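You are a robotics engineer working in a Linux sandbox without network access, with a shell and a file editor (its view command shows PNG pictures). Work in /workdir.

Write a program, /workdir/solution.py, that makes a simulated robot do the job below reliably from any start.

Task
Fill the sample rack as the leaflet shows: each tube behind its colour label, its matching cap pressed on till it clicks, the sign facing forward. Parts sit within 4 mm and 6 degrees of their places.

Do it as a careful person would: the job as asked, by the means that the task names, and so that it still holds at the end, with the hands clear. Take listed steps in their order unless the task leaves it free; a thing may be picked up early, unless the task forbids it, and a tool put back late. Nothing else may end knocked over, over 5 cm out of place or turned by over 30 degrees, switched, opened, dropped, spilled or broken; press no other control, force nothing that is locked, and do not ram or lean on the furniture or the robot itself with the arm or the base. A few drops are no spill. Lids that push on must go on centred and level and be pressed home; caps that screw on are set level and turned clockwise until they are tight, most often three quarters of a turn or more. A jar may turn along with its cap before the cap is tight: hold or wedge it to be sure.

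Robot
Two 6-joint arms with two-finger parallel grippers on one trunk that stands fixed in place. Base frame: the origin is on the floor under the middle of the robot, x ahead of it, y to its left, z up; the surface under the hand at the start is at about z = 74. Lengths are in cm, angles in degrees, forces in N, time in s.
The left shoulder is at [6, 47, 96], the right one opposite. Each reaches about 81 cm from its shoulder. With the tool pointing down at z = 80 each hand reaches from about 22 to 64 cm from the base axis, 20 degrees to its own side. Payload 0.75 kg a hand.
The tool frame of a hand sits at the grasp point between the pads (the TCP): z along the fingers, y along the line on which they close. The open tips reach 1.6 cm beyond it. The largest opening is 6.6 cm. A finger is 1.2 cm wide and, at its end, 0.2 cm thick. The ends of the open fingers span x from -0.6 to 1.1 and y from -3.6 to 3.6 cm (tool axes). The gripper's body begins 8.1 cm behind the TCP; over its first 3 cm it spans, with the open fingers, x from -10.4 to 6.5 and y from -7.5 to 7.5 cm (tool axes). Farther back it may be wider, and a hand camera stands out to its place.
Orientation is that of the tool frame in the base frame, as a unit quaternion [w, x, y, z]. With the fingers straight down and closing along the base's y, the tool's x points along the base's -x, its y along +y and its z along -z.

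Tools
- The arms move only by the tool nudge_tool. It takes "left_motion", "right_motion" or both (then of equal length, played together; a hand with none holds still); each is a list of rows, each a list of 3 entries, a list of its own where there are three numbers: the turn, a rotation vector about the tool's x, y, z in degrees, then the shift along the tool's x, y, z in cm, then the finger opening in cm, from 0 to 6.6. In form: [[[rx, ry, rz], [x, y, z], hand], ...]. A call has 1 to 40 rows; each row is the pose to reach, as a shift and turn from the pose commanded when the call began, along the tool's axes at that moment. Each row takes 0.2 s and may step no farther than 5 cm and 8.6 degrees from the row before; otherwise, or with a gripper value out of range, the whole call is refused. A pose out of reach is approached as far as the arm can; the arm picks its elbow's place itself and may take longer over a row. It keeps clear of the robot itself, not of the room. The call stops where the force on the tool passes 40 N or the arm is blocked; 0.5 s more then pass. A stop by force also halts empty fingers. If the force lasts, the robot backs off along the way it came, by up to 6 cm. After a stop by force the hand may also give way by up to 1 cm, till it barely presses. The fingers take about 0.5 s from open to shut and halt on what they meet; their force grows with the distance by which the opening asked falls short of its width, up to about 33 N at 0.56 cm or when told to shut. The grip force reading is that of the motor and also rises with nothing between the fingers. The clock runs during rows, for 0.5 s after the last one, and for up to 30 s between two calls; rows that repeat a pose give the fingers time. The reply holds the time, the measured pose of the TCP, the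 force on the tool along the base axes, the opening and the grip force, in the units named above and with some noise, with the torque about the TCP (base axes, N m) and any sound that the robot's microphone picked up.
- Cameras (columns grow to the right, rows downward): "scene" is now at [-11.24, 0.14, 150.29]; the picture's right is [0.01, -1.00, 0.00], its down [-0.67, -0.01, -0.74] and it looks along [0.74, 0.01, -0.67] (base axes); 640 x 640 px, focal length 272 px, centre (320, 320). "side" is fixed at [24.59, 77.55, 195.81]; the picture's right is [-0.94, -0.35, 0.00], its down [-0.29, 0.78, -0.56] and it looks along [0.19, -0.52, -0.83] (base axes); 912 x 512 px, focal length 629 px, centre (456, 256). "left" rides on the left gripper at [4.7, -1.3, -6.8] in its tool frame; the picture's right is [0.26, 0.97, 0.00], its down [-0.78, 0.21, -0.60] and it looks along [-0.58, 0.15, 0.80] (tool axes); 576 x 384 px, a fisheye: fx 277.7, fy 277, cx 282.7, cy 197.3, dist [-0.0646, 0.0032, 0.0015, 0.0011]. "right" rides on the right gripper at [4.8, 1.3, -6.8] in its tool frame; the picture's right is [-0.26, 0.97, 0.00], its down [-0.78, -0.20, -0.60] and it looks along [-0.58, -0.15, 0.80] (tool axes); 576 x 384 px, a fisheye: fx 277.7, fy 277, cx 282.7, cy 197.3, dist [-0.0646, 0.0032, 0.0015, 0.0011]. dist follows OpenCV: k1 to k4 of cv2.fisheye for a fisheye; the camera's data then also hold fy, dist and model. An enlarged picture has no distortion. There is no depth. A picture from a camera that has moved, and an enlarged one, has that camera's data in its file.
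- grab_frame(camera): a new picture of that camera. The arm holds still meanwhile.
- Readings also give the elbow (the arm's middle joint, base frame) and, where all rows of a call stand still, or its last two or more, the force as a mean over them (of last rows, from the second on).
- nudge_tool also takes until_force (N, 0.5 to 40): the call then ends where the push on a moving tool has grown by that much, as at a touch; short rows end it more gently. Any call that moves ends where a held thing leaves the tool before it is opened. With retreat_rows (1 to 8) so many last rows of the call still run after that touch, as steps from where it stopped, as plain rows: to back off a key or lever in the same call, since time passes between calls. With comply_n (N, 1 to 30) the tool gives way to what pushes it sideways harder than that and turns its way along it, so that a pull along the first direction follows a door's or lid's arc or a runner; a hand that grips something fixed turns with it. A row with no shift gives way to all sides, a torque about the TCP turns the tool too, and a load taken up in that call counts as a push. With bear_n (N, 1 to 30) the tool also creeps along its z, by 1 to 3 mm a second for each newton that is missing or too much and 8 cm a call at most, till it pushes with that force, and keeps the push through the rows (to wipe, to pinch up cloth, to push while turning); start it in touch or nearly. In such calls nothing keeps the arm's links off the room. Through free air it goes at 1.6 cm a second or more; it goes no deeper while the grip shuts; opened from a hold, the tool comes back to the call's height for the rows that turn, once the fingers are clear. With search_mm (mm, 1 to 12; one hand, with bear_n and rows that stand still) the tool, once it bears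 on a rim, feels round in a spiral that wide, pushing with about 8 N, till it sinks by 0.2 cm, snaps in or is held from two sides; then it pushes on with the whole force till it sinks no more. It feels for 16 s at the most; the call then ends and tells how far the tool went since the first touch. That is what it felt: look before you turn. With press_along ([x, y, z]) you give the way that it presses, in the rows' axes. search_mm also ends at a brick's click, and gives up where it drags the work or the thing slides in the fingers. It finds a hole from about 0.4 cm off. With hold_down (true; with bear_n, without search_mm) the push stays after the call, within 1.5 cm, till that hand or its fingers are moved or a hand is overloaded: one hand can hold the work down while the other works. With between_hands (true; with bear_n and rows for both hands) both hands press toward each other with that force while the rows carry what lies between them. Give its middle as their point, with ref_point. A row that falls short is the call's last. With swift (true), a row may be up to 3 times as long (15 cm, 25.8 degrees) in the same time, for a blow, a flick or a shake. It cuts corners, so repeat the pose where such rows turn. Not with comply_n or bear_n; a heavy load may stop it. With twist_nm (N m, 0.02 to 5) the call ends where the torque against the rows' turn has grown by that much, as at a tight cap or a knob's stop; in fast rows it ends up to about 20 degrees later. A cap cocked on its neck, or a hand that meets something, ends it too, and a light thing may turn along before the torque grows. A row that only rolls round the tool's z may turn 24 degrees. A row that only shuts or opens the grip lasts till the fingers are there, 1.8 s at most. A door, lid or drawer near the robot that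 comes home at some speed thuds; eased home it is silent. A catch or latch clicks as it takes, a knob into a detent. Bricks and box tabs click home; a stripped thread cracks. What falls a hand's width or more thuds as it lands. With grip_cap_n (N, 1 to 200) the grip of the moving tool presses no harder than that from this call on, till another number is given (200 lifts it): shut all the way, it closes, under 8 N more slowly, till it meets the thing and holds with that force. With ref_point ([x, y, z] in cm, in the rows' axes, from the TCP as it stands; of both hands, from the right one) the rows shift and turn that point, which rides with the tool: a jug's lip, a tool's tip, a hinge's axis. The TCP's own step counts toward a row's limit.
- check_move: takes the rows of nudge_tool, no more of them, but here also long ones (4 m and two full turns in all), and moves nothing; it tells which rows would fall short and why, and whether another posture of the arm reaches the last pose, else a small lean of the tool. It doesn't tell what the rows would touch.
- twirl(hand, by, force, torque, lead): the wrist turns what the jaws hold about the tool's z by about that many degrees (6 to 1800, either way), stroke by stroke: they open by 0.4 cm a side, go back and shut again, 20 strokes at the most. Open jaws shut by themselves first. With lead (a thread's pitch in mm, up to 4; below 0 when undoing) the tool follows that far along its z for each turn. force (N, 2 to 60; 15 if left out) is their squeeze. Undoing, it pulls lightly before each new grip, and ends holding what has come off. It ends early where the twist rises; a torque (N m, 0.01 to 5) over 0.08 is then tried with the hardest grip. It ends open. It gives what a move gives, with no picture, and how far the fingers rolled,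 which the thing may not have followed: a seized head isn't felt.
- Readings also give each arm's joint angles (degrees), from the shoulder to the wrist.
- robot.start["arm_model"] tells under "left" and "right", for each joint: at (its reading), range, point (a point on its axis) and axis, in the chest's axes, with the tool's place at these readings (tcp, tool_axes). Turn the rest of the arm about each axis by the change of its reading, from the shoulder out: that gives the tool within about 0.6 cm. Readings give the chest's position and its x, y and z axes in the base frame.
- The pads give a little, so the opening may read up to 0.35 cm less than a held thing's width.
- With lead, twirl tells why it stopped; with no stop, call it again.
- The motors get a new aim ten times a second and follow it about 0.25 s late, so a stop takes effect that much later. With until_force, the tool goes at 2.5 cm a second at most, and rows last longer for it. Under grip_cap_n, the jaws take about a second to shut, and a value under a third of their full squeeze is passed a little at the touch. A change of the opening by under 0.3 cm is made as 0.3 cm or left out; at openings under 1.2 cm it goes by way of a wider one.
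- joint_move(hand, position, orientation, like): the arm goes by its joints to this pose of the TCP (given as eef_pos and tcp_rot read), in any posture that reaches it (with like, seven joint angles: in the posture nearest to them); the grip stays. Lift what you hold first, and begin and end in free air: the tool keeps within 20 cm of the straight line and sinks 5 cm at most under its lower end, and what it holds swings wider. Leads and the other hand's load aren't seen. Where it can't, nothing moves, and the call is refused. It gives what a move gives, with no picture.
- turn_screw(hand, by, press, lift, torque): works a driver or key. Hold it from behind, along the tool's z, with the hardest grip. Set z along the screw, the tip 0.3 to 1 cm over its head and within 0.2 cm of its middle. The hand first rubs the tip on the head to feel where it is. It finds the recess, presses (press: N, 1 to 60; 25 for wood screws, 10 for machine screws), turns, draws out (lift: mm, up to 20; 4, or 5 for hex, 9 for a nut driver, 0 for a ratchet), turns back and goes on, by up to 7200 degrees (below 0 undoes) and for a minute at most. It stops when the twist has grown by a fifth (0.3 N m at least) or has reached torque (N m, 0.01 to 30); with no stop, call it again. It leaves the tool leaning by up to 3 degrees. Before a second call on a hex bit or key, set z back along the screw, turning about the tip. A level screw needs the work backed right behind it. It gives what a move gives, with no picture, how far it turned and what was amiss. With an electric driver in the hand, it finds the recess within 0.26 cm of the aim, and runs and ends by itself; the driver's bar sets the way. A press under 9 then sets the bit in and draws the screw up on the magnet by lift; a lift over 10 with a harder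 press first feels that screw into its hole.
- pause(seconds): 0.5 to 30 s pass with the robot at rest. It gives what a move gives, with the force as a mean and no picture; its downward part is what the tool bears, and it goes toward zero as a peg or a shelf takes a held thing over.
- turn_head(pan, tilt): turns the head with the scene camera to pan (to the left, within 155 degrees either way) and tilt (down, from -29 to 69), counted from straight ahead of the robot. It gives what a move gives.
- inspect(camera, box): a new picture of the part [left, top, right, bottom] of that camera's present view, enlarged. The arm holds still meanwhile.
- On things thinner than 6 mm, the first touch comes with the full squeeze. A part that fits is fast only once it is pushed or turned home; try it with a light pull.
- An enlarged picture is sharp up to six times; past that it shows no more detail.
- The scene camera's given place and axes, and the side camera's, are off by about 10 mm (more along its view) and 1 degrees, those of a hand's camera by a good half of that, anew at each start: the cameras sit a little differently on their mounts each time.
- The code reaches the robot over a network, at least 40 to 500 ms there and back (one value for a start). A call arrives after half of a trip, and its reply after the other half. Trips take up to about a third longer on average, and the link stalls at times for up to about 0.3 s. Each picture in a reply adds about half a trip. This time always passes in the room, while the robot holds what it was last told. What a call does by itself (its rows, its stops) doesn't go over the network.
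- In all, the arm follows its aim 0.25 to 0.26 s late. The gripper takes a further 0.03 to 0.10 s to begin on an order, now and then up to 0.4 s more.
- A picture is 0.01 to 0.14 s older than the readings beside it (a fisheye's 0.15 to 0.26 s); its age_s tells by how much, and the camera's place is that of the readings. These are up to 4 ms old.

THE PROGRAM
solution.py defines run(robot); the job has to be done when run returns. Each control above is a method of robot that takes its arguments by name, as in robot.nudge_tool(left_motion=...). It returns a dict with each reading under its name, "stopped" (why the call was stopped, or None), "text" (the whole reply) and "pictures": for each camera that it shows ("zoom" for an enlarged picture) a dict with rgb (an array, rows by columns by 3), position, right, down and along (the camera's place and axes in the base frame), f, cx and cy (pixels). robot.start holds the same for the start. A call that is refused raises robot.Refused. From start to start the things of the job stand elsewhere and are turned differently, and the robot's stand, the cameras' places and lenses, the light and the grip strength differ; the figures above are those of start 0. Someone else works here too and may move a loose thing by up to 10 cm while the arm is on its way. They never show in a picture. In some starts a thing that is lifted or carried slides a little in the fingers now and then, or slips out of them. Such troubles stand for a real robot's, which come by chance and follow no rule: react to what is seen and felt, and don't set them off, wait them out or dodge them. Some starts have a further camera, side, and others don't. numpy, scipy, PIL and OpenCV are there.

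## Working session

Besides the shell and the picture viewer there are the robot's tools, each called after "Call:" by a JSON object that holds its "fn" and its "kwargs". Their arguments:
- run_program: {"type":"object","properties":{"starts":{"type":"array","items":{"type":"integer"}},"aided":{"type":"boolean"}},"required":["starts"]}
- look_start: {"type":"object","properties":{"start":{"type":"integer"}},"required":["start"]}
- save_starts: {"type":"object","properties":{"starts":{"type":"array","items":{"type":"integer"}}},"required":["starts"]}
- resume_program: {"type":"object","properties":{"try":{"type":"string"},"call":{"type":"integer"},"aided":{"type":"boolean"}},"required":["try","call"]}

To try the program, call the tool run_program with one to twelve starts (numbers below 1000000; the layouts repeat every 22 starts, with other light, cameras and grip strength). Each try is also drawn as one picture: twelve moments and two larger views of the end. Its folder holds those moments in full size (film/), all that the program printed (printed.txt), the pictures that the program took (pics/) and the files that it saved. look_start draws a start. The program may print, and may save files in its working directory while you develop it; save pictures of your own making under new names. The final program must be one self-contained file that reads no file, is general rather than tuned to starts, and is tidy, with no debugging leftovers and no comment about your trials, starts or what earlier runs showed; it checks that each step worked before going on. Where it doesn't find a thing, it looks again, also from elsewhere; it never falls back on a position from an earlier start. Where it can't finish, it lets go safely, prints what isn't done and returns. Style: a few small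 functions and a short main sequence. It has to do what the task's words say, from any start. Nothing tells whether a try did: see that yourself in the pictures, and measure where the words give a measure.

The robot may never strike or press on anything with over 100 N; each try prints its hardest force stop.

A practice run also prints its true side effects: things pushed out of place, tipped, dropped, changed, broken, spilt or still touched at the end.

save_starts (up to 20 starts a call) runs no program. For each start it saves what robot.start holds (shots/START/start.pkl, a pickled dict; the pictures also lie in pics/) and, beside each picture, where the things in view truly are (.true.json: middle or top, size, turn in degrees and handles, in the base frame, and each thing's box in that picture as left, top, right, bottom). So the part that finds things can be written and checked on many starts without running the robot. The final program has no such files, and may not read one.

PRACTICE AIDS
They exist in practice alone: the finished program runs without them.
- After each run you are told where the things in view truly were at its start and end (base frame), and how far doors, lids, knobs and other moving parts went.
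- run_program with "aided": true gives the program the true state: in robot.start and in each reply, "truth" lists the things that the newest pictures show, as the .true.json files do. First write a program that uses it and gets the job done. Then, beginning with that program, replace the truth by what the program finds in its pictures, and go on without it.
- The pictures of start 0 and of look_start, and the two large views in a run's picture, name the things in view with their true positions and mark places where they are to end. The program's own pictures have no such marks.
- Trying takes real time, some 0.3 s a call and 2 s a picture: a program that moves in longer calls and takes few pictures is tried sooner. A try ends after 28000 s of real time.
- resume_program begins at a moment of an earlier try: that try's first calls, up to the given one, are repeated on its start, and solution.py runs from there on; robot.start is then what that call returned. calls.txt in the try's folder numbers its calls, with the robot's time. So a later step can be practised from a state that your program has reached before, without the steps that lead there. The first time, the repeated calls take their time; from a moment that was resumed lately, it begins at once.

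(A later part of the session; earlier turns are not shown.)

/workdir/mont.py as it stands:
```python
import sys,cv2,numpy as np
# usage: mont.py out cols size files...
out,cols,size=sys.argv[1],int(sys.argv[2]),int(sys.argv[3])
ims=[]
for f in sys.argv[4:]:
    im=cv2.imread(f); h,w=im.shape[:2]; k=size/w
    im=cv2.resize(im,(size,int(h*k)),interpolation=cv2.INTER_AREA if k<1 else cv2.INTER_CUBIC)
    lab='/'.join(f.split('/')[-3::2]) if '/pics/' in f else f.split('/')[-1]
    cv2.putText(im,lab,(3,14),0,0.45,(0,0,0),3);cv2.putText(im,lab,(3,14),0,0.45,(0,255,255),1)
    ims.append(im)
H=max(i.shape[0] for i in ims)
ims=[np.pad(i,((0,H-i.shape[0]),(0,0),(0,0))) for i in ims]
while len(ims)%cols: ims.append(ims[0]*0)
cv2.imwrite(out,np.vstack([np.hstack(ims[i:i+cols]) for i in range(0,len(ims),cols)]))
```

Call:
{"fn": "run_program", "kwargs": {"starts": [0,1,4,5,9,13,16,17,20,10], "aided": true}}

```text
start 0: the program ran to its end; ended at 80 s after 69 calls; force stops 0; side effects: none; picture: runs/019_start0/film.png
truly, at the start (base frame, cm): sample rack middle [62.7, 12.1, 79.9], turned -89.0 degrees; black button tube middle [54.6, 50.3, 78.8], turned -45.0 degrees; red button tube middle [58.9, -15.2, 78.8], turned -67.0 degrees; blue button tube middle [43.3, 25.5, 78.8], turned -112.0 degrees; yellow button tube middle [61.2, -24.4, 78.8], turned -121.0 degrees; green button tube middle [61.0, 32.2, 78.8], turned -62.0 degrees; pink button tube middle [50.3, -30.8, 78.8], turned -87.0 degrees; orange button tube middle [50.6, 18.1, 78.8], turned -106.0 degrees; purple button tube middle [51.7, -20.2, 78.8], turned -67.0 degrees; header sign middle [69.6, 41.2, 79.2], turned -59.0 degrees; black tube cap middle [33.7, -10.8, 75.0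], turned 140.0 degrees; red tube cap middle [53.0, 39.3, 75.0], turned -5.0 degrees; blue tube cap middle [54.1, -36.6, 75.0], turned -163.0 degrees; yellow tube cap middle [49.8, 28.9, 75.0], turned -116.0 degrees; green tube cap middle [44.4, -10.3, 75.0], turned -124.0 degrees; pink tube cap middle [37.5, 32.1, 75.0], turned -45.0 degrees
truly, at the end (base frame, cm): sample rack middle [62.7, 12.1, 79.9], turned -89.0 degrees; black button tube middle [54.6, 50.3, 78.8], turned -45.0 degrees; red button tube middle [58.9, -15.2, 78.8], turned -67.0 degrees; blue button tube middle [43.3, 25.5, 78.8], turned -112.0 degrees; yellow button tube middle [61.2, -24.4, 78.8], turned -121.0 degrees; green button tube middle [61.0, 32.2, 78.8], turned -62.0 degrees; pink button tube middle [50.3, -30.8, 78.8], turned -87.0 degrees; orange button tube middle [50.6, 18.1, 78.8], turned -106.0 degrees; purple button tube middle [51.7, -20.2, 78.8], turned -67.0 degrees; header sign middle [69.6, 41.2, 79.2], turned -59.0 degrees; black tube cap middle [33.7, -10.8, 75.0], turned 140.0 degrees; red tube cap middle [53.0, 39.3, 75.0], turned -5.0 degrees; blue tube cap middle [54.1, -36.6, 75.0], turned -163.0 degrees; yellow tube cap middle [49.8, 28.9, 75.0], turned -116.0 degrees; green tube cap middle [44.4, -10.3, 75.0], turned -124.0 degrees; pink tube cap middle [37.5, 32.1, 75.0], turned -45.0 degrees

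start 1: the program ran to its end; ended at 79 s after 69 calls; force stops 0; side effects: none; picture: runs/019_start1/film.png
truly, at the start (base frame, cm): sample rack middle [62.4, 6.0, 79.9], turned 6.0 degrees; black button tube middle [58.9, 35.0, 78.8], turned -91.0 degrees; red button tube middle [53.6, -18.2, 78.8], turned 66.0 degrees; blue button tube middle [51.4, 26.6, 78.8], turned -124.0 degrees; yellow button tube middle [63.4, -24.8, 78.8], turned -62.0 degrees; green button tube middle [61.0, 28.4, 78.8], turned -84.0 degrees; pink button tube middle [59.6, -39.1, 78.8], turned -111.0 degrees; orange button tube middle [52.9, 21.0, 78.8], turned -63.0 degrees; purple button tube middle [52.2, -31.5, 78.8], turned -112.0 degrees; header sign middle [68.5, 32.2, 79.2], turned -79.0 degrees; black tube cap middle [35.9, -23.9, 75.0], turned 125.0 degrees; red tube cap middle [51.3, 33.6, 75.0], turned -42.0 degrees; blue tube cap middle [37.6, -40.9, 75.0], turned 122.0 degrees; yellow tube cap middle [34.5, 12.2, 75.0], turned -77.0 degrees; green tube cap middle [32.8, -10.3, 75.0], turned 106.0 degrees; pink tube cap middle [43.6, 23.8, 75.0], turned -61.0 degrees
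truly, at the end (base frame, cm): sample rack middle [62.4, 6.0, 79.9], turned 6.0 degrees; black button tube middle [58.9, 35.0, 78.8], turned -91.0 degrees; red button tube middle [53.6, -18.2, 78.8], turned 66.0 degrees; blue button tube middle [51.4, 26.6, 78.8], turned -124.0 degrees; yellow button tube middle [63.4, -24.8, 78.8], turned -62.0 degrees; green button tube middle [61.0, 28.4, 78.8], turned -84.0 degrees; pink button tube middle [59.6, -39.1, 78.8], turned -111.0 degrees; orange button tube middle [52.9, 21.0, 78.8], turned -63.0 degrees; purple button tube middle [52.2, -31.5, 78.8], turned -112.0 degrees; header sign middle [68.5, 32.2, 79.2], turned -79.0 degrees; black tube cap middle [35.9, -23.9, 75.0], turned 125.0 degrees; red tube cap middle [51.3, 33.6, 75.0], turned -42.0 degrees; blue tube cap middle [37.6, -40.9, 75.0], turned 122.0 degrees; yellow tube cap middle [34.5, 12.2, 75.0], turned -77.0 degrees; green tube cap middle [32.8, -10.3, 75.0], turned 106.0 degrees; pink tube cap middle [43.6, 23.8, 75.0], turned -61.0 degrees

start 4: the program ran to its end; ended at 83 s after 69 calls; force stops 0; side effects: none; picture: runs/019_start4/film.png
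truly, at the start (base frame, cm): sample rack middle [62.2, 14.3, 79.9], turned 2.0 degrees; black button tube middle [60.5, 42.1, 78.8], turned -57.0 degrees; red button tube middle [63.4, -14.9, 78.8], turned -90.0 degrees; blue button tube middle [43.3, 23.7, 78.8], turned -71.0 degrees; yellow button tube middle [59.3, -28.9, 78.8], turned 52.0 degrees; green button tube middle [59.8, 36.7, 78.8], turned -110.0 degrees; pink button tube middle [58.5, -17.9, 78.8], turned -97.0 degrees; orange button tube middle [41.2, 17.0, 78.8], turned -67.0 degrees; purple button tube middle [42.4, -4.9, 78.8], turned -125.0 degrees; header sign middle [73.4, 34.5, 79.2], turned -122.0 degrees; black tube cap middle [58.0, -12.5, 75.0], turned 75.0 degrees; red tube cap middle [39.2, 30.1, 75.0], turned -3.0 degrees; blue tube cap middle [34.8, -20.2, 75.0], turned 54.0 degrees; yellow tube cap middle [48.9, 26.1, 75.0], turned -120.0 degrees; green tube cap middle [32.1, -0.9, 75.0], turned 60.0 degrees; pink tube cap middle [50.7, 34.7, 75.0], turned -88.0 degrees
truly, at the end (base frame, cm): sample rack middle [62.2, 14.3, 79.9], turned 2.0 degrees; black button tube middle [60.5, 42.1, 78.8], turned -57.0 degrees; red button tube middle [63.4, -14.9, 78.8], turned -90.0 degrees; blue button tube middle [43.3, 23.7, 78.8], turned -71.0 degrees; yellow button tube middle [59.3, -28.9, 78.8], turned 52.0 degrees; green button tube middle [59.8, 36.7, 78.8], turned -110.0 degrees; pink button tube middle [58.5, -17.9, 78.8], turned -97.0 degrees; orange button tube middle [41.2, 17.0, 78.8], turned -67.0 degrees; purple button tube middle [42.4, -4.9, 78.8], turned -125.0 degrees; header sign middle [73.4, 34.5, 79.2], turned -122.0 degrees; black tube cap middle [58.0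, -12.5, 75.0], turned 75.0 degrees; red tube cap middle [39.2, 30.1, 75.0], turned -3.0 degrees; blue tube cap middle [34.8, -20.2, 75.0], turned 54.0 degrees; yellow tube cap middle [48.9, 26.1, 75.0], turned -120.0 degrees; green tube cap middle [32.1, -0.9, 75.0], turned 60.0 degrees; pink tube cap middle [50.7, 34.7, 75.0], turned -88.0 degrees

start 5: the program ran to its end; ended at 82 s after 69 calls; force stops 0; side effects: none; picture: runs/019_start5/film.png
truly, at the start (base frame, cm): sample rack middle [61.9, -10.8, 79.9], turned -101.0 degrees; black button tube middle [58.2, 34.7, 78.8], turned -61.0 degrees; red button tube middle [64.0, -34.2, 78.8], turned -90.0 degrees; blue button tube middle [52.4, 18.9, 78.8], turned -94.0 degrees; yellow button tube middle [62.4, -44.9, 78.8], turned -54.0 degrees; green button tube middle [57.3, 27.6, 78.8], turned -112.0 degrees; pink button tube middle [61.7, -54.8, 78.8], turned -108.0 degrees; orange button tube middle [46.4, 5.8, 78.8], turned -98.0 degrees; purple button tube middle [54.1, -37.0, 78.8], turned -56.0 degrees; header sign middle [64.0, 15.3, 79.2], turned -51.0 degrees; black tube cap middle [48.4, -37.1, 75.0], turned 105.0 degrees; red tube cap middle [37.5, 23.5, 75.0], turned -23.0 degrees; blue tube cap middle [36.1, -48.4, 75.0], turned 153.0 degrees; yellow tube cap middle [32.6, 1.2, 75.0], turned -59.0 degrees; green tube cap middle [47.2, -25.5, 75.0], turned 71.0 degrees; pink tube cap middle [47.4, 20.5, 75.0], turned -97.0 degrees
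truly, at the end (base frame, cm): sample rack middle [61.9, -10.8, 79.9], turned -101.0 degrees; black button tube middle [58.2, 34.7, 78.8], turned -61.0 degrees; red button tube middle [64.0, -34.2, 78.8], turned -90.0 degrees; blue button tube middle [52.4, 18.9, 78.8], turned -94.0 degrees; yellow button tube middle [62.4, -44.9, 78.8], turned -54.0 degrees; green button tube middle [57.3, 27.6, 78.8], turned -112.0 degrees; pink button tube middle [61.7, -54.8, 78.8], turned -108.0 degrees; orange button tube middle [46.4, 5.8, 78.8], turned -98.0 degrees; purple button tube middle [54.1, -37.0, 78.8], turned -56.0 degrees; header sign middle [64.0, 15.3, 79.2], turned -51.0 degrees; black tube cap middle [48.4, -37.1, 75.0], turned 105.0 degrees; red tube cap middle [37.5, 23.5, 75.0], turned -23.0 degrees; blue tube cap middle [36.1, -48.4, 75.0], turned 153.0 degrees; yellow tube cap middle [32.6, 1.2, 75.0], turned -59.0 degrees; green tube cap middle [47.2, -25.5, 75.0], turned 71.0 degrees; pink tube cap middle [47.4, 20.5, 75.0], turned -97.0 degrees

start 9: the program ran to its end; ended at 96 s after 69 calls; force stops 0; side effects: none; picture: runs/019_start9/film.png
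truly, at the start (base frame, cm): sample rack middle [55.4, 1.4, 79.9], turned -94.0 degrees; black button tube middle [58.3, 38.0, 78.8], turned -128.0 degrees; red button tube middle [61.9, -26.5, 78.8], turned 12.0 degrees; blue button tube middle [60.1, 21.5, 78.8], turned -57.0 degrees; yellow button tube middle [62.3, -38.5, 78.8], turned -72.0 degrees; green button tube middle [66.1, 37.1, 78.8], turned -120.0 degrees; pink button tube middle [59.0, -32.8, 78.8], turned -110.0 degrees; orange button tube middle [43.0, 7.2, 78.8], turned -100.0 degrees; purple button tube middle [56.8, -19.5, 78.8], turned -76.0 degrees; header sign middle [77.4, 23.0, 79.2], turned -127.0 degrees; black tube cap middle [56.1, -26.2, 75.0], turned 62.0 degrees; red tube cap middle [45.7, 35.5, 75.0], turned -39.0 degrees; blue tube cap middle [37.6, -33.8, 75.0], turned 80.0 degrees; yellow tube cap middle [34.0, 12.6, 75.0], turned -91.0 degrees; green tube cap middle [42.3, -10.0, 75.0], turned 47.0 degrees; pink tube cap middle [40.4, 22.3, 75.0], turned -115.0 degrees
truly, at the end (base frame, cm): sample rack middle [55.4, 1.4, 79.9], turned -94.0 degrees; black button tube middle [58.3, 38.0, 78.8], turned -128.0 degrees; red button tube middle [61.9, -26.5, 78.8], turned 12.0 degrees; blue button tube middle [60.1, 21.5, 78.8], turned -57.0 degrees; yellow button tube middle [62.3, -38.5, 78.8], turned -72.0 degrees; green button tube middle [66.1, 37.1, 78.8], turned -120.0 degrees; pink button tube middle [59.0, -32.8, 78.8], turned -110.0 degrees; orange button tube middle [43.0, 7.2, 78.8], turned -100.0 degrees; purple button tube middle [56.8, -19.5, 78.8], turned -76.0 degrees; header sign middle [77.4, 23.0, 79.2], turned -127.0 degrees; black tube cap middle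 [56.1, -26.2, 75.0], turned 62.0 degrees; red tube cap middle [45.7, 35.5, 75.0], turned -39.0 degrees; blue tube cap middle [37.6, -33.8, 75.0], turned 80.0 degrees; yellow tube cap middle [34.0, 12.6, 75.0], turned -91.0 degrees; green tube cap middle [42.3, -10.0, 75.0], turned 47.0 degrees; pink tube cap middle [40.4, 22.3, 75.0], turned -115.0 degrees

start 13: the program ran to its end; ended at 82 s after 69 calls; force stops 0; side effects: none; picture: runs/019_start13/film.png
truly, at the start (base frame, cm): sample rack middle [50.9, -0.6, 79.9], turned 155.0 degrees; black button tube middle [61.9, 42.3, 78.8], turned -117.0 degrees; red button tube middle [58.4, -23.6, 78.8], turned -122.0 degrees; blue button tube middle [61.2, 17.0, 78.8], turned 106.0 degrees; yellow button tube middle [58.5, -31.4, 78.8], turned 101.0 degrees; green button tube middle [57.9, 31.1, 78.8], turned -90.0 degrees; pink button tube middle [50.9, -34.8, 78.8], turned -73.0 degrees; orange button tube middle [51.5, 21.2, 78.8], turned -117.0 degrees; purple button tube middle [52.7, -18.0, 78.8], turned -107.0 degrees; header sign middle [66.7, 30.9, 79.2], turned -88.0 degrees; black tube cap middle [39.6, -27.7, 75.0], turned 120.0 degrees; red tube cap middle [35.1, 32.9, 75.0], turned -34.0 degrees; blue tube cap middle [41.6, -39.6, 75.0], turned -151.0 degrees; yellow tube cap middle [38.0, 18.9, 75.0], turned -30.0 degrees; green tube cap middle [51.4, -24.0, 75.0], turned 93.0 degrees; pink tube cap middle [47.2, 33.0, 75.0], turned -24.0 degrees
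truly, at the end (base frame, cm): sample rack middle [50.9, -0.6, 79.9], turned 155.0 degrees; black button tube middle [61.9, 42.3, 78.8], turned -117.0 degrees; red button tube middle [58.4, -23.6, 78.8], turned -122.0 degrees; blue button tube middle [61.2, 17.0, 78.8], turned 106.0 degrees; yellow button tube middle [58.5, -31.4, 78.8], turned 101.0 degrees; green button tube middle [57.9, 31.1, 78.8], turned -90.0 degrees; pink button tube middle [50.9, -34.8, 78.8], turned -73.0 degrees; orange button tube middle [51.5, 21.2, 78.8], turned -117.0 degrees; purple button tube middle [52.7, -18.0, 78.8], turned -107.0 degrees; header sign middle [66.7, 30.9, 79.2], turned -88.0 degrees; black tube cap middle [39.6, -27.7, 75.0], turned 120.0 degrees; red tube cap middle [35.1, 32.9, 75.0], turned -34.0 degrees; blue tube cap middle [41.6, -39.6, 75.0], turned -151.0 degrees; yellow tube cap middle [38.0, 18.9, 75.0], turned -30.0 degrees; green tube cap middle [51.4, -24.0, 75.0], turned 93.0 degrees; pink tube cap middle [47.2, 33.0, 75.0], turned -24.0 degrees

start 16: the program ran to its end; ended at 102 s after 69 calls; force stops 0; side effects: none; picture: runs/019_start16/film.png
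truly, at the start (base frame, cm): sample rack middle [55.0, -5.9, 79.9], turned 5.0 degrees; black button tube middle [51.1, 41.9, 78.8], turned 155.0 degrees; red button tube middle [59.2, -23.5, 78.8], turned -122.0 degrees; blue button tube middle [37.6, 19.1, 78.8], turned 133.0 degrees; yellow button tube middle [62.1, -29.4, 78.8], turned -95.0 degrees; green button tube middle [55.8, 30.7, 78.8], turned -114.0 degrees; pink button tube middle [63.9, -37.9, 78.8], turned -80.0 degrees; orange button tube middle [44.4, 13.7, 78.8], turned -92.0 degrees; purple button tube middle [64.6, -22.2, 78.8], turned -104.0 degrees; header sign middle [75.6, 18.1, 79.2], turned -103.0 degrees; black tube cap middle [51.8, -26.4, 75.0], turned 95.0 degrees; red tube cap middle [55.2, 20.0, 75.0], turned 28.0 degrees; blue tube cap middle [32.6, -28.8, 75.0], turned 152.0 degrees; yellow tube cap middle [56.1, 8.8, 75.0], turned -127.0 degrees; green tube cap middle [33.0, -12.2, 75.0], turned 56.0 degrees; pink tube cap middle [36.7, 24.3, 75.0], turned -88.0 degrees
truly, at the end (base frame, cm): sample rack middle [55.0, -5.9, 79.9], turned 5.0 degrees; black button tube middle [51.1, 41.9, 78.8], turned 155.0 degrees; red button tube middle [59.2, -23.5, 78.8], turned -122.0 degrees; blue button tube middle [37.6, 19.1, 78.8], turned 133.0 degrees; yellow button tube middle [62.1, -29.4, 78.8], turned -95.0 degrees; green button tube middle [55.8, 30.7, 78.8], turned -114.0 degrees; pink button tube middle [63.9, -37.9, 78.8], turned -80.0 degrees; orange button tube middle [44.4, 13.7, 78.8], turned -92.0 degrees; purple button tube middle [64.6, -22.2, 78.8], turned -104.0 degrees; header sign middle [75.6, 18.1, 79.2], turned -103.0 degrees; black tube cap middle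 [51.8, -26.4, 75.0], turned 95.0 degrees; red tube cap middle [55.2, 20.0, 75.0], turned 28.0 degrees; blue tube cap middle [32.6, -28.8, 75.0], turned 152.0 degrees; yellow tube cap middle [56.1, 8.8, 75.0], turned -127.0 degrees; green tube cap middle [33.0, -12.2, 75.0], turned 56.0 degrees; pink tube cap middle [36.7, 24.3, 75.0], turned -88.0 degrees

start 17: the program ran to its end; ended at 84 s after 69 calls; force stops 0; side effects: none; picture: runs/019_start17/film.png
truly, at the start (base frame, cm): sample rack middle [58.6, -10.2, 79.9], turned -87.0 degrees; black button tube middle [64.3, 28.5, 78.8], turned -153.0 degrees; red button tube middle [56.1, -29.7, 78.8], turned -88.0 degrees; blue button tube middle [63.0, 9.7, 78.8], turned 66.0 degrees; yellow button tube middle [64.8, -35.7, 78.8], turned -64.0 degrees; green button tube middle [59.1, 18.6, 78.8], turned -75.0 degrees; pink button tube middle [55.7, -44.9, 78.8], turned -98.0 degrees; orange button tube middle [53.1, 13.0, 78.8], turned 40.0 degrees; purple button tube middle [56.4, -38.8, 78.8], turned -123.0 degrees; header sign middle [74.6, 16.9, 79.2], turned -102.0 degrees; black tube cap middle [36.4, -34.2, 75.0], turned 108.0 degrees; red tube cap middle [36.9, 22.9, 75.0], turned -31.0 degrees; blue tube cap middle [32.9, -47.4, 75.0], turned -172.0 degrees; yellow tube cap middle [39.9, 7.1, 75.0], turned -74.0 degrees; green tube cap middle [43.9, -21.0, 75.0], turned 94.0 degrees; pink tube cap middle [44.6, 15.4, 75.0], turned -43.0 degrees
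truly, at the end (base frame, cm): sample rack middle [58.6, -10.2, 79.9], turned -87.0 degrees; black button tube middle [64.3, 28.5, 78.8], turned -153.0 degrees; red button tube middle [56.1, -29.7, 78.8], turned -88.0 degrees; blue button tube middle [63.0, 9.7, 78.8], turned 66.0 degrees; yellow button tube middle [64.8, -35.7, 78.8], turned -64.0 degrees; green button tube middle [59.1, 18.6, 78.8], turned -75.0 degrees; pink button tube middle [55.7, -44.9, 78.8], turned -98.0 degrees; orange button tube middle [53.1, 13.0, 78.8], turned 40.0 degrees; purple button tube middle [56.4, -38.8, 78.8], turned -123.0 degrees; header sign middle [74.6, 16.9, 79.2], turned -102.0 degrees; black tube cap middle [36.4, -34.2, 75.0], turned 108.0 degrees; red tube cap middle [36.9, 22.9, 75.0], turned -31.0 degrees; blue tube cap middle [32.9, -47.4, 75.0], turned -172.0 degrees; yellow tube cap middle [39.9, 7.1, 75.0], turned -74.0 degrees; green tube cap middle [43.9, -21.0, 75.0], turned 94.0 degrees; pink tube cap middle [44.6, 15.4, 75.0], turned -43.0 degrees

start 20: the program ran to its end; ended at 80 s after 69 calls; force stops 0; side effects: none; picture: runs/019_start20/film.png
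truly, at the start (base frame, cm): sample rack middle [56.1, 3.0, 79.9], turned 5.0 degrees; black button tube middle [56.5, 43.9, 78.8], turned -61.0 degrees; red button tube middle [60.2, -16.8, 78.8], turned -83.0 degrees; blue button tube middle [39.6, 21.4, 78.8], turned -134.0 degrees; yellow button tube middle [59.2, -27.3, 78.8], turned -120.0 degrees; green button tube middle [51.1, 33.7, 78.8], turned 44.0 degrees; pink button tube middle [56.1, -33.8, 78.8], turned -91.0 degrees; orange button tube middle [46.9, 15.1, 78.8], turned -107.0 degrees; purple button tube middle [51.9, -17.6, 78.8], turned 116.0 degrees; header sign middle [61.2, 26.1, 79.2], turned -75.0 degrees; black tube cap middle [34.9, -16.2, 75.0], turned 84.0 degrees; red tube cap middle [51.3, 25.8, 75.0], turned 0.0 degrees; blue tube cap middle [34.9, -40.6, 75.0], turned 168.0 degrees; yellow tube cap middle [36.3, 11.1, 75.0], turned -125.0 degrees; green tube cap middle [41.9, -22.9, 75.0], turned 104.0 degrees; pink tube cap middle [39.0, 28.5, 75.0], turned -64.0 degrees
truly, at the end (base frame, cm): sample rack middle [56.1, 3.0, 79.9], turned 5.0 degrees; black button tube middle [56.5, 43.9, 78.8], turned -61.0 degrees; red button tube middle [60.2, -16.8, 78.8], turned -83.0 degrees; blue button tube middle [39.6, 21.4, 78.8], turned -134.0 degrees; yellow button tube middle [59.2, -27.3, 78.8], turned -120.0 degrees; green button tube middle [51.1, 33.7, 78.8], turned 44.0 degrees; pink button tube middle [56.1, -33.8, 78.8], turned -91.0 degrees; orange button tube middle [46.9, 15.1, 78.8], turned -107.0 degrees; purple button tube middle [51.9, -17.6, 78.8], turned 116.0 degrees; header sign middle [61.2, 26.1, 79.2], turned -75.0 degrees; black tube cap middle [34.9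, -16.2, 75.0], turned 84.0 degrees; red tube cap middle [51.3, 25.8, 75.0], turned 0.0 degrees; blue tube cap middle [34.9, -40.6, 75.0], turned 168.0 degrees; yellow tube cap middle [36.3, 11.1, 75.0], turned -125.0 degrees; green tube cap middle [41.9, -22.9, 75.0], turned 104.0 degrees; pink tube cap middle [39.0, 28.5, 75.0], turned -64.0 degrees

start 10: the program ran to its end; ended at 83 s after 69 calls; force stops 0; side effects: none; picture: runs/019_start10/film.png
truly, at the start (base frame, cm): sample rack middle [60.3, 10.1, 79.9], turned -77.0 degrees; black button tube middle [58.8, 52.9, 78.8], turned -101.0 degrees; red button tube middle [43.4, -4.3, 78.8], turned -77.0 degrees; blue button tube middle [56.5, 36.6, 78.8], turned -87.0 degrees; yellow button tube middle [58.3, -27.0, 78.8], turned -57.0 degrees; green button tube middle [61.8, 45.0, 78.8], turned 106.0 degrees; pink button tube middle [55.0, -33.3, 78.8], turned -94.0 degrees; orange button tube middle [46.7, 21.2, 78.8], turned -87.0 degrees; purple button tube middle [60.8, -15.6, 78.8], turned 77.0 degrees; header sign middle [76.3, 38.8, 79.2], turned -87.0 degrees; black tube cap middle [39.2, -18.0, 75.0], turned 130.0 degrees; red tube cap middle [50.0, 48.8, 75.0], turned 25.0 degrees; blue tube cap middle [38.9, -31.4, 75.0], turned 46.0 degrees; yellow tube cap middle [43.6, 29.6, 75.0], turned -101.0 degrees; green tube cap middle [51.4, -16.8, 75.0], turned 63.0 degrees; pink tube cap middle [44.7, 37.5, 75.0], turned -29.0 degrees
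truly, at the end (base frame, cm): sample rack middle [60.3, 10.1, 79.9], turned -77.0 degrees; black button tube middle [58.8, 52.9, 78.8], turned -101.0 degrees; red button tube middle [43.4, -4.3, 78.8], turned -77.0 degrees; blue button tube middle [56.5, 36.6, 78.8], turned -87.0 degrees; yellow button tube middle [58.3, -27.0, 78.8], turned -57.0 degrees; green button tube middle [61.8, 45.0, 78.8], turned 106.0 degrees; pink button tube middle [55.0, -33.3, 78.8], turned -94.0 degrees; orange button tube middle [46.7, 21.2, 78.8], turned -87.0 degrees; purple button tube middle [60.8, -15.6, 78.8], turned 77.0 degrees; header sign middle [76.3, 38.8, 79.2], turned -87.0 degrees; black tube cap middle [39.2, -18.0, 75.0], turned 130.0 degrees; red tube cap middle [50.0, 48.8, 75.0], turned 25.0 degrees; blue tube cap middle [38.9, -31.4, 75.0], turned 46.0 degrees; yellow tube cap middle [43.6, 29.6, 75.0], turned -101.0 degrees; green tube cap middle [51.4, -16.8, 75.0], turned 63.0 degrees; pink tube cap middle [44.7, 37.5, 75.0], turned -29.0 degrees
```

```bash
cd /workdir && ls runs/019_start4/pics | grep png | tr '\n' ' ' && F=$(ls runs/019_start4/pics/*.png | tail -n +6 | head -18) && python3 mont.py v/m.png 6 270 $F
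```

```text
000_left.png 000_right.png 000_scene.png 000_side.png 007_scene.png 008_zoom.png 009_zoom.png 010_zoom.png 013_zoom.png 016_zoom.png 018_zoom.png 020_zoom.png 023_zoom.png 025_zoom.png 027_zoom.png 030_zoom.png 032_zoom.png 034_zoom.png 037_zoom.png 039_left.png 042_left.png 044_left.png 049_zoom.png 051_zoom.png 054_zoom.png 056_zoom.png 059_zoom.png 061_zoom.png 063_zoom.png 066_zoom.png 068_zoom.png 070_zoom.png 073_zoom.png 075_right.png 077_right.png 080_right.png 
```

View /workdir/v/m.png

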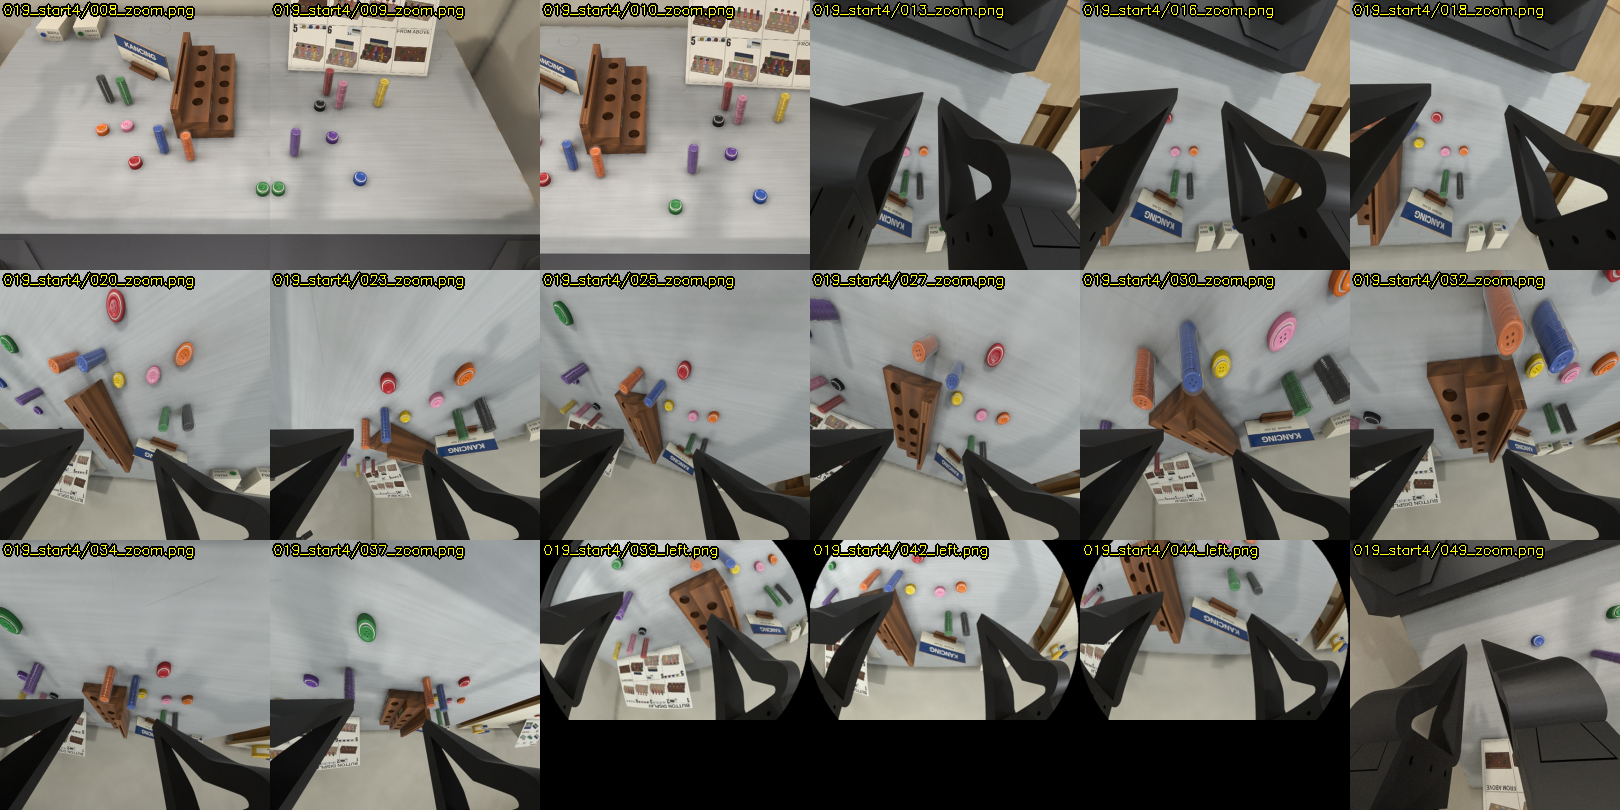

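```bash
cd /workdir && python3 mont.py v/m.png 2 576 runs/019_start4/pics/018_zoom.png runs/019_start4/pics/051_zoom.png; cat runs/019_start4/pics/018_zoom.json | head -c 600
```

```text
{"position": [27.91, 33.62, 107.81], "right": [-0.24, 0.9673, 0.0824], "down": [0.9313, 0.2055, 0.3007], "along": [0.2739, 0.1489, -0.9502], "f": 227.4, "cx": 267.6, "cy": 258.0, "age_s": 0.211}
```

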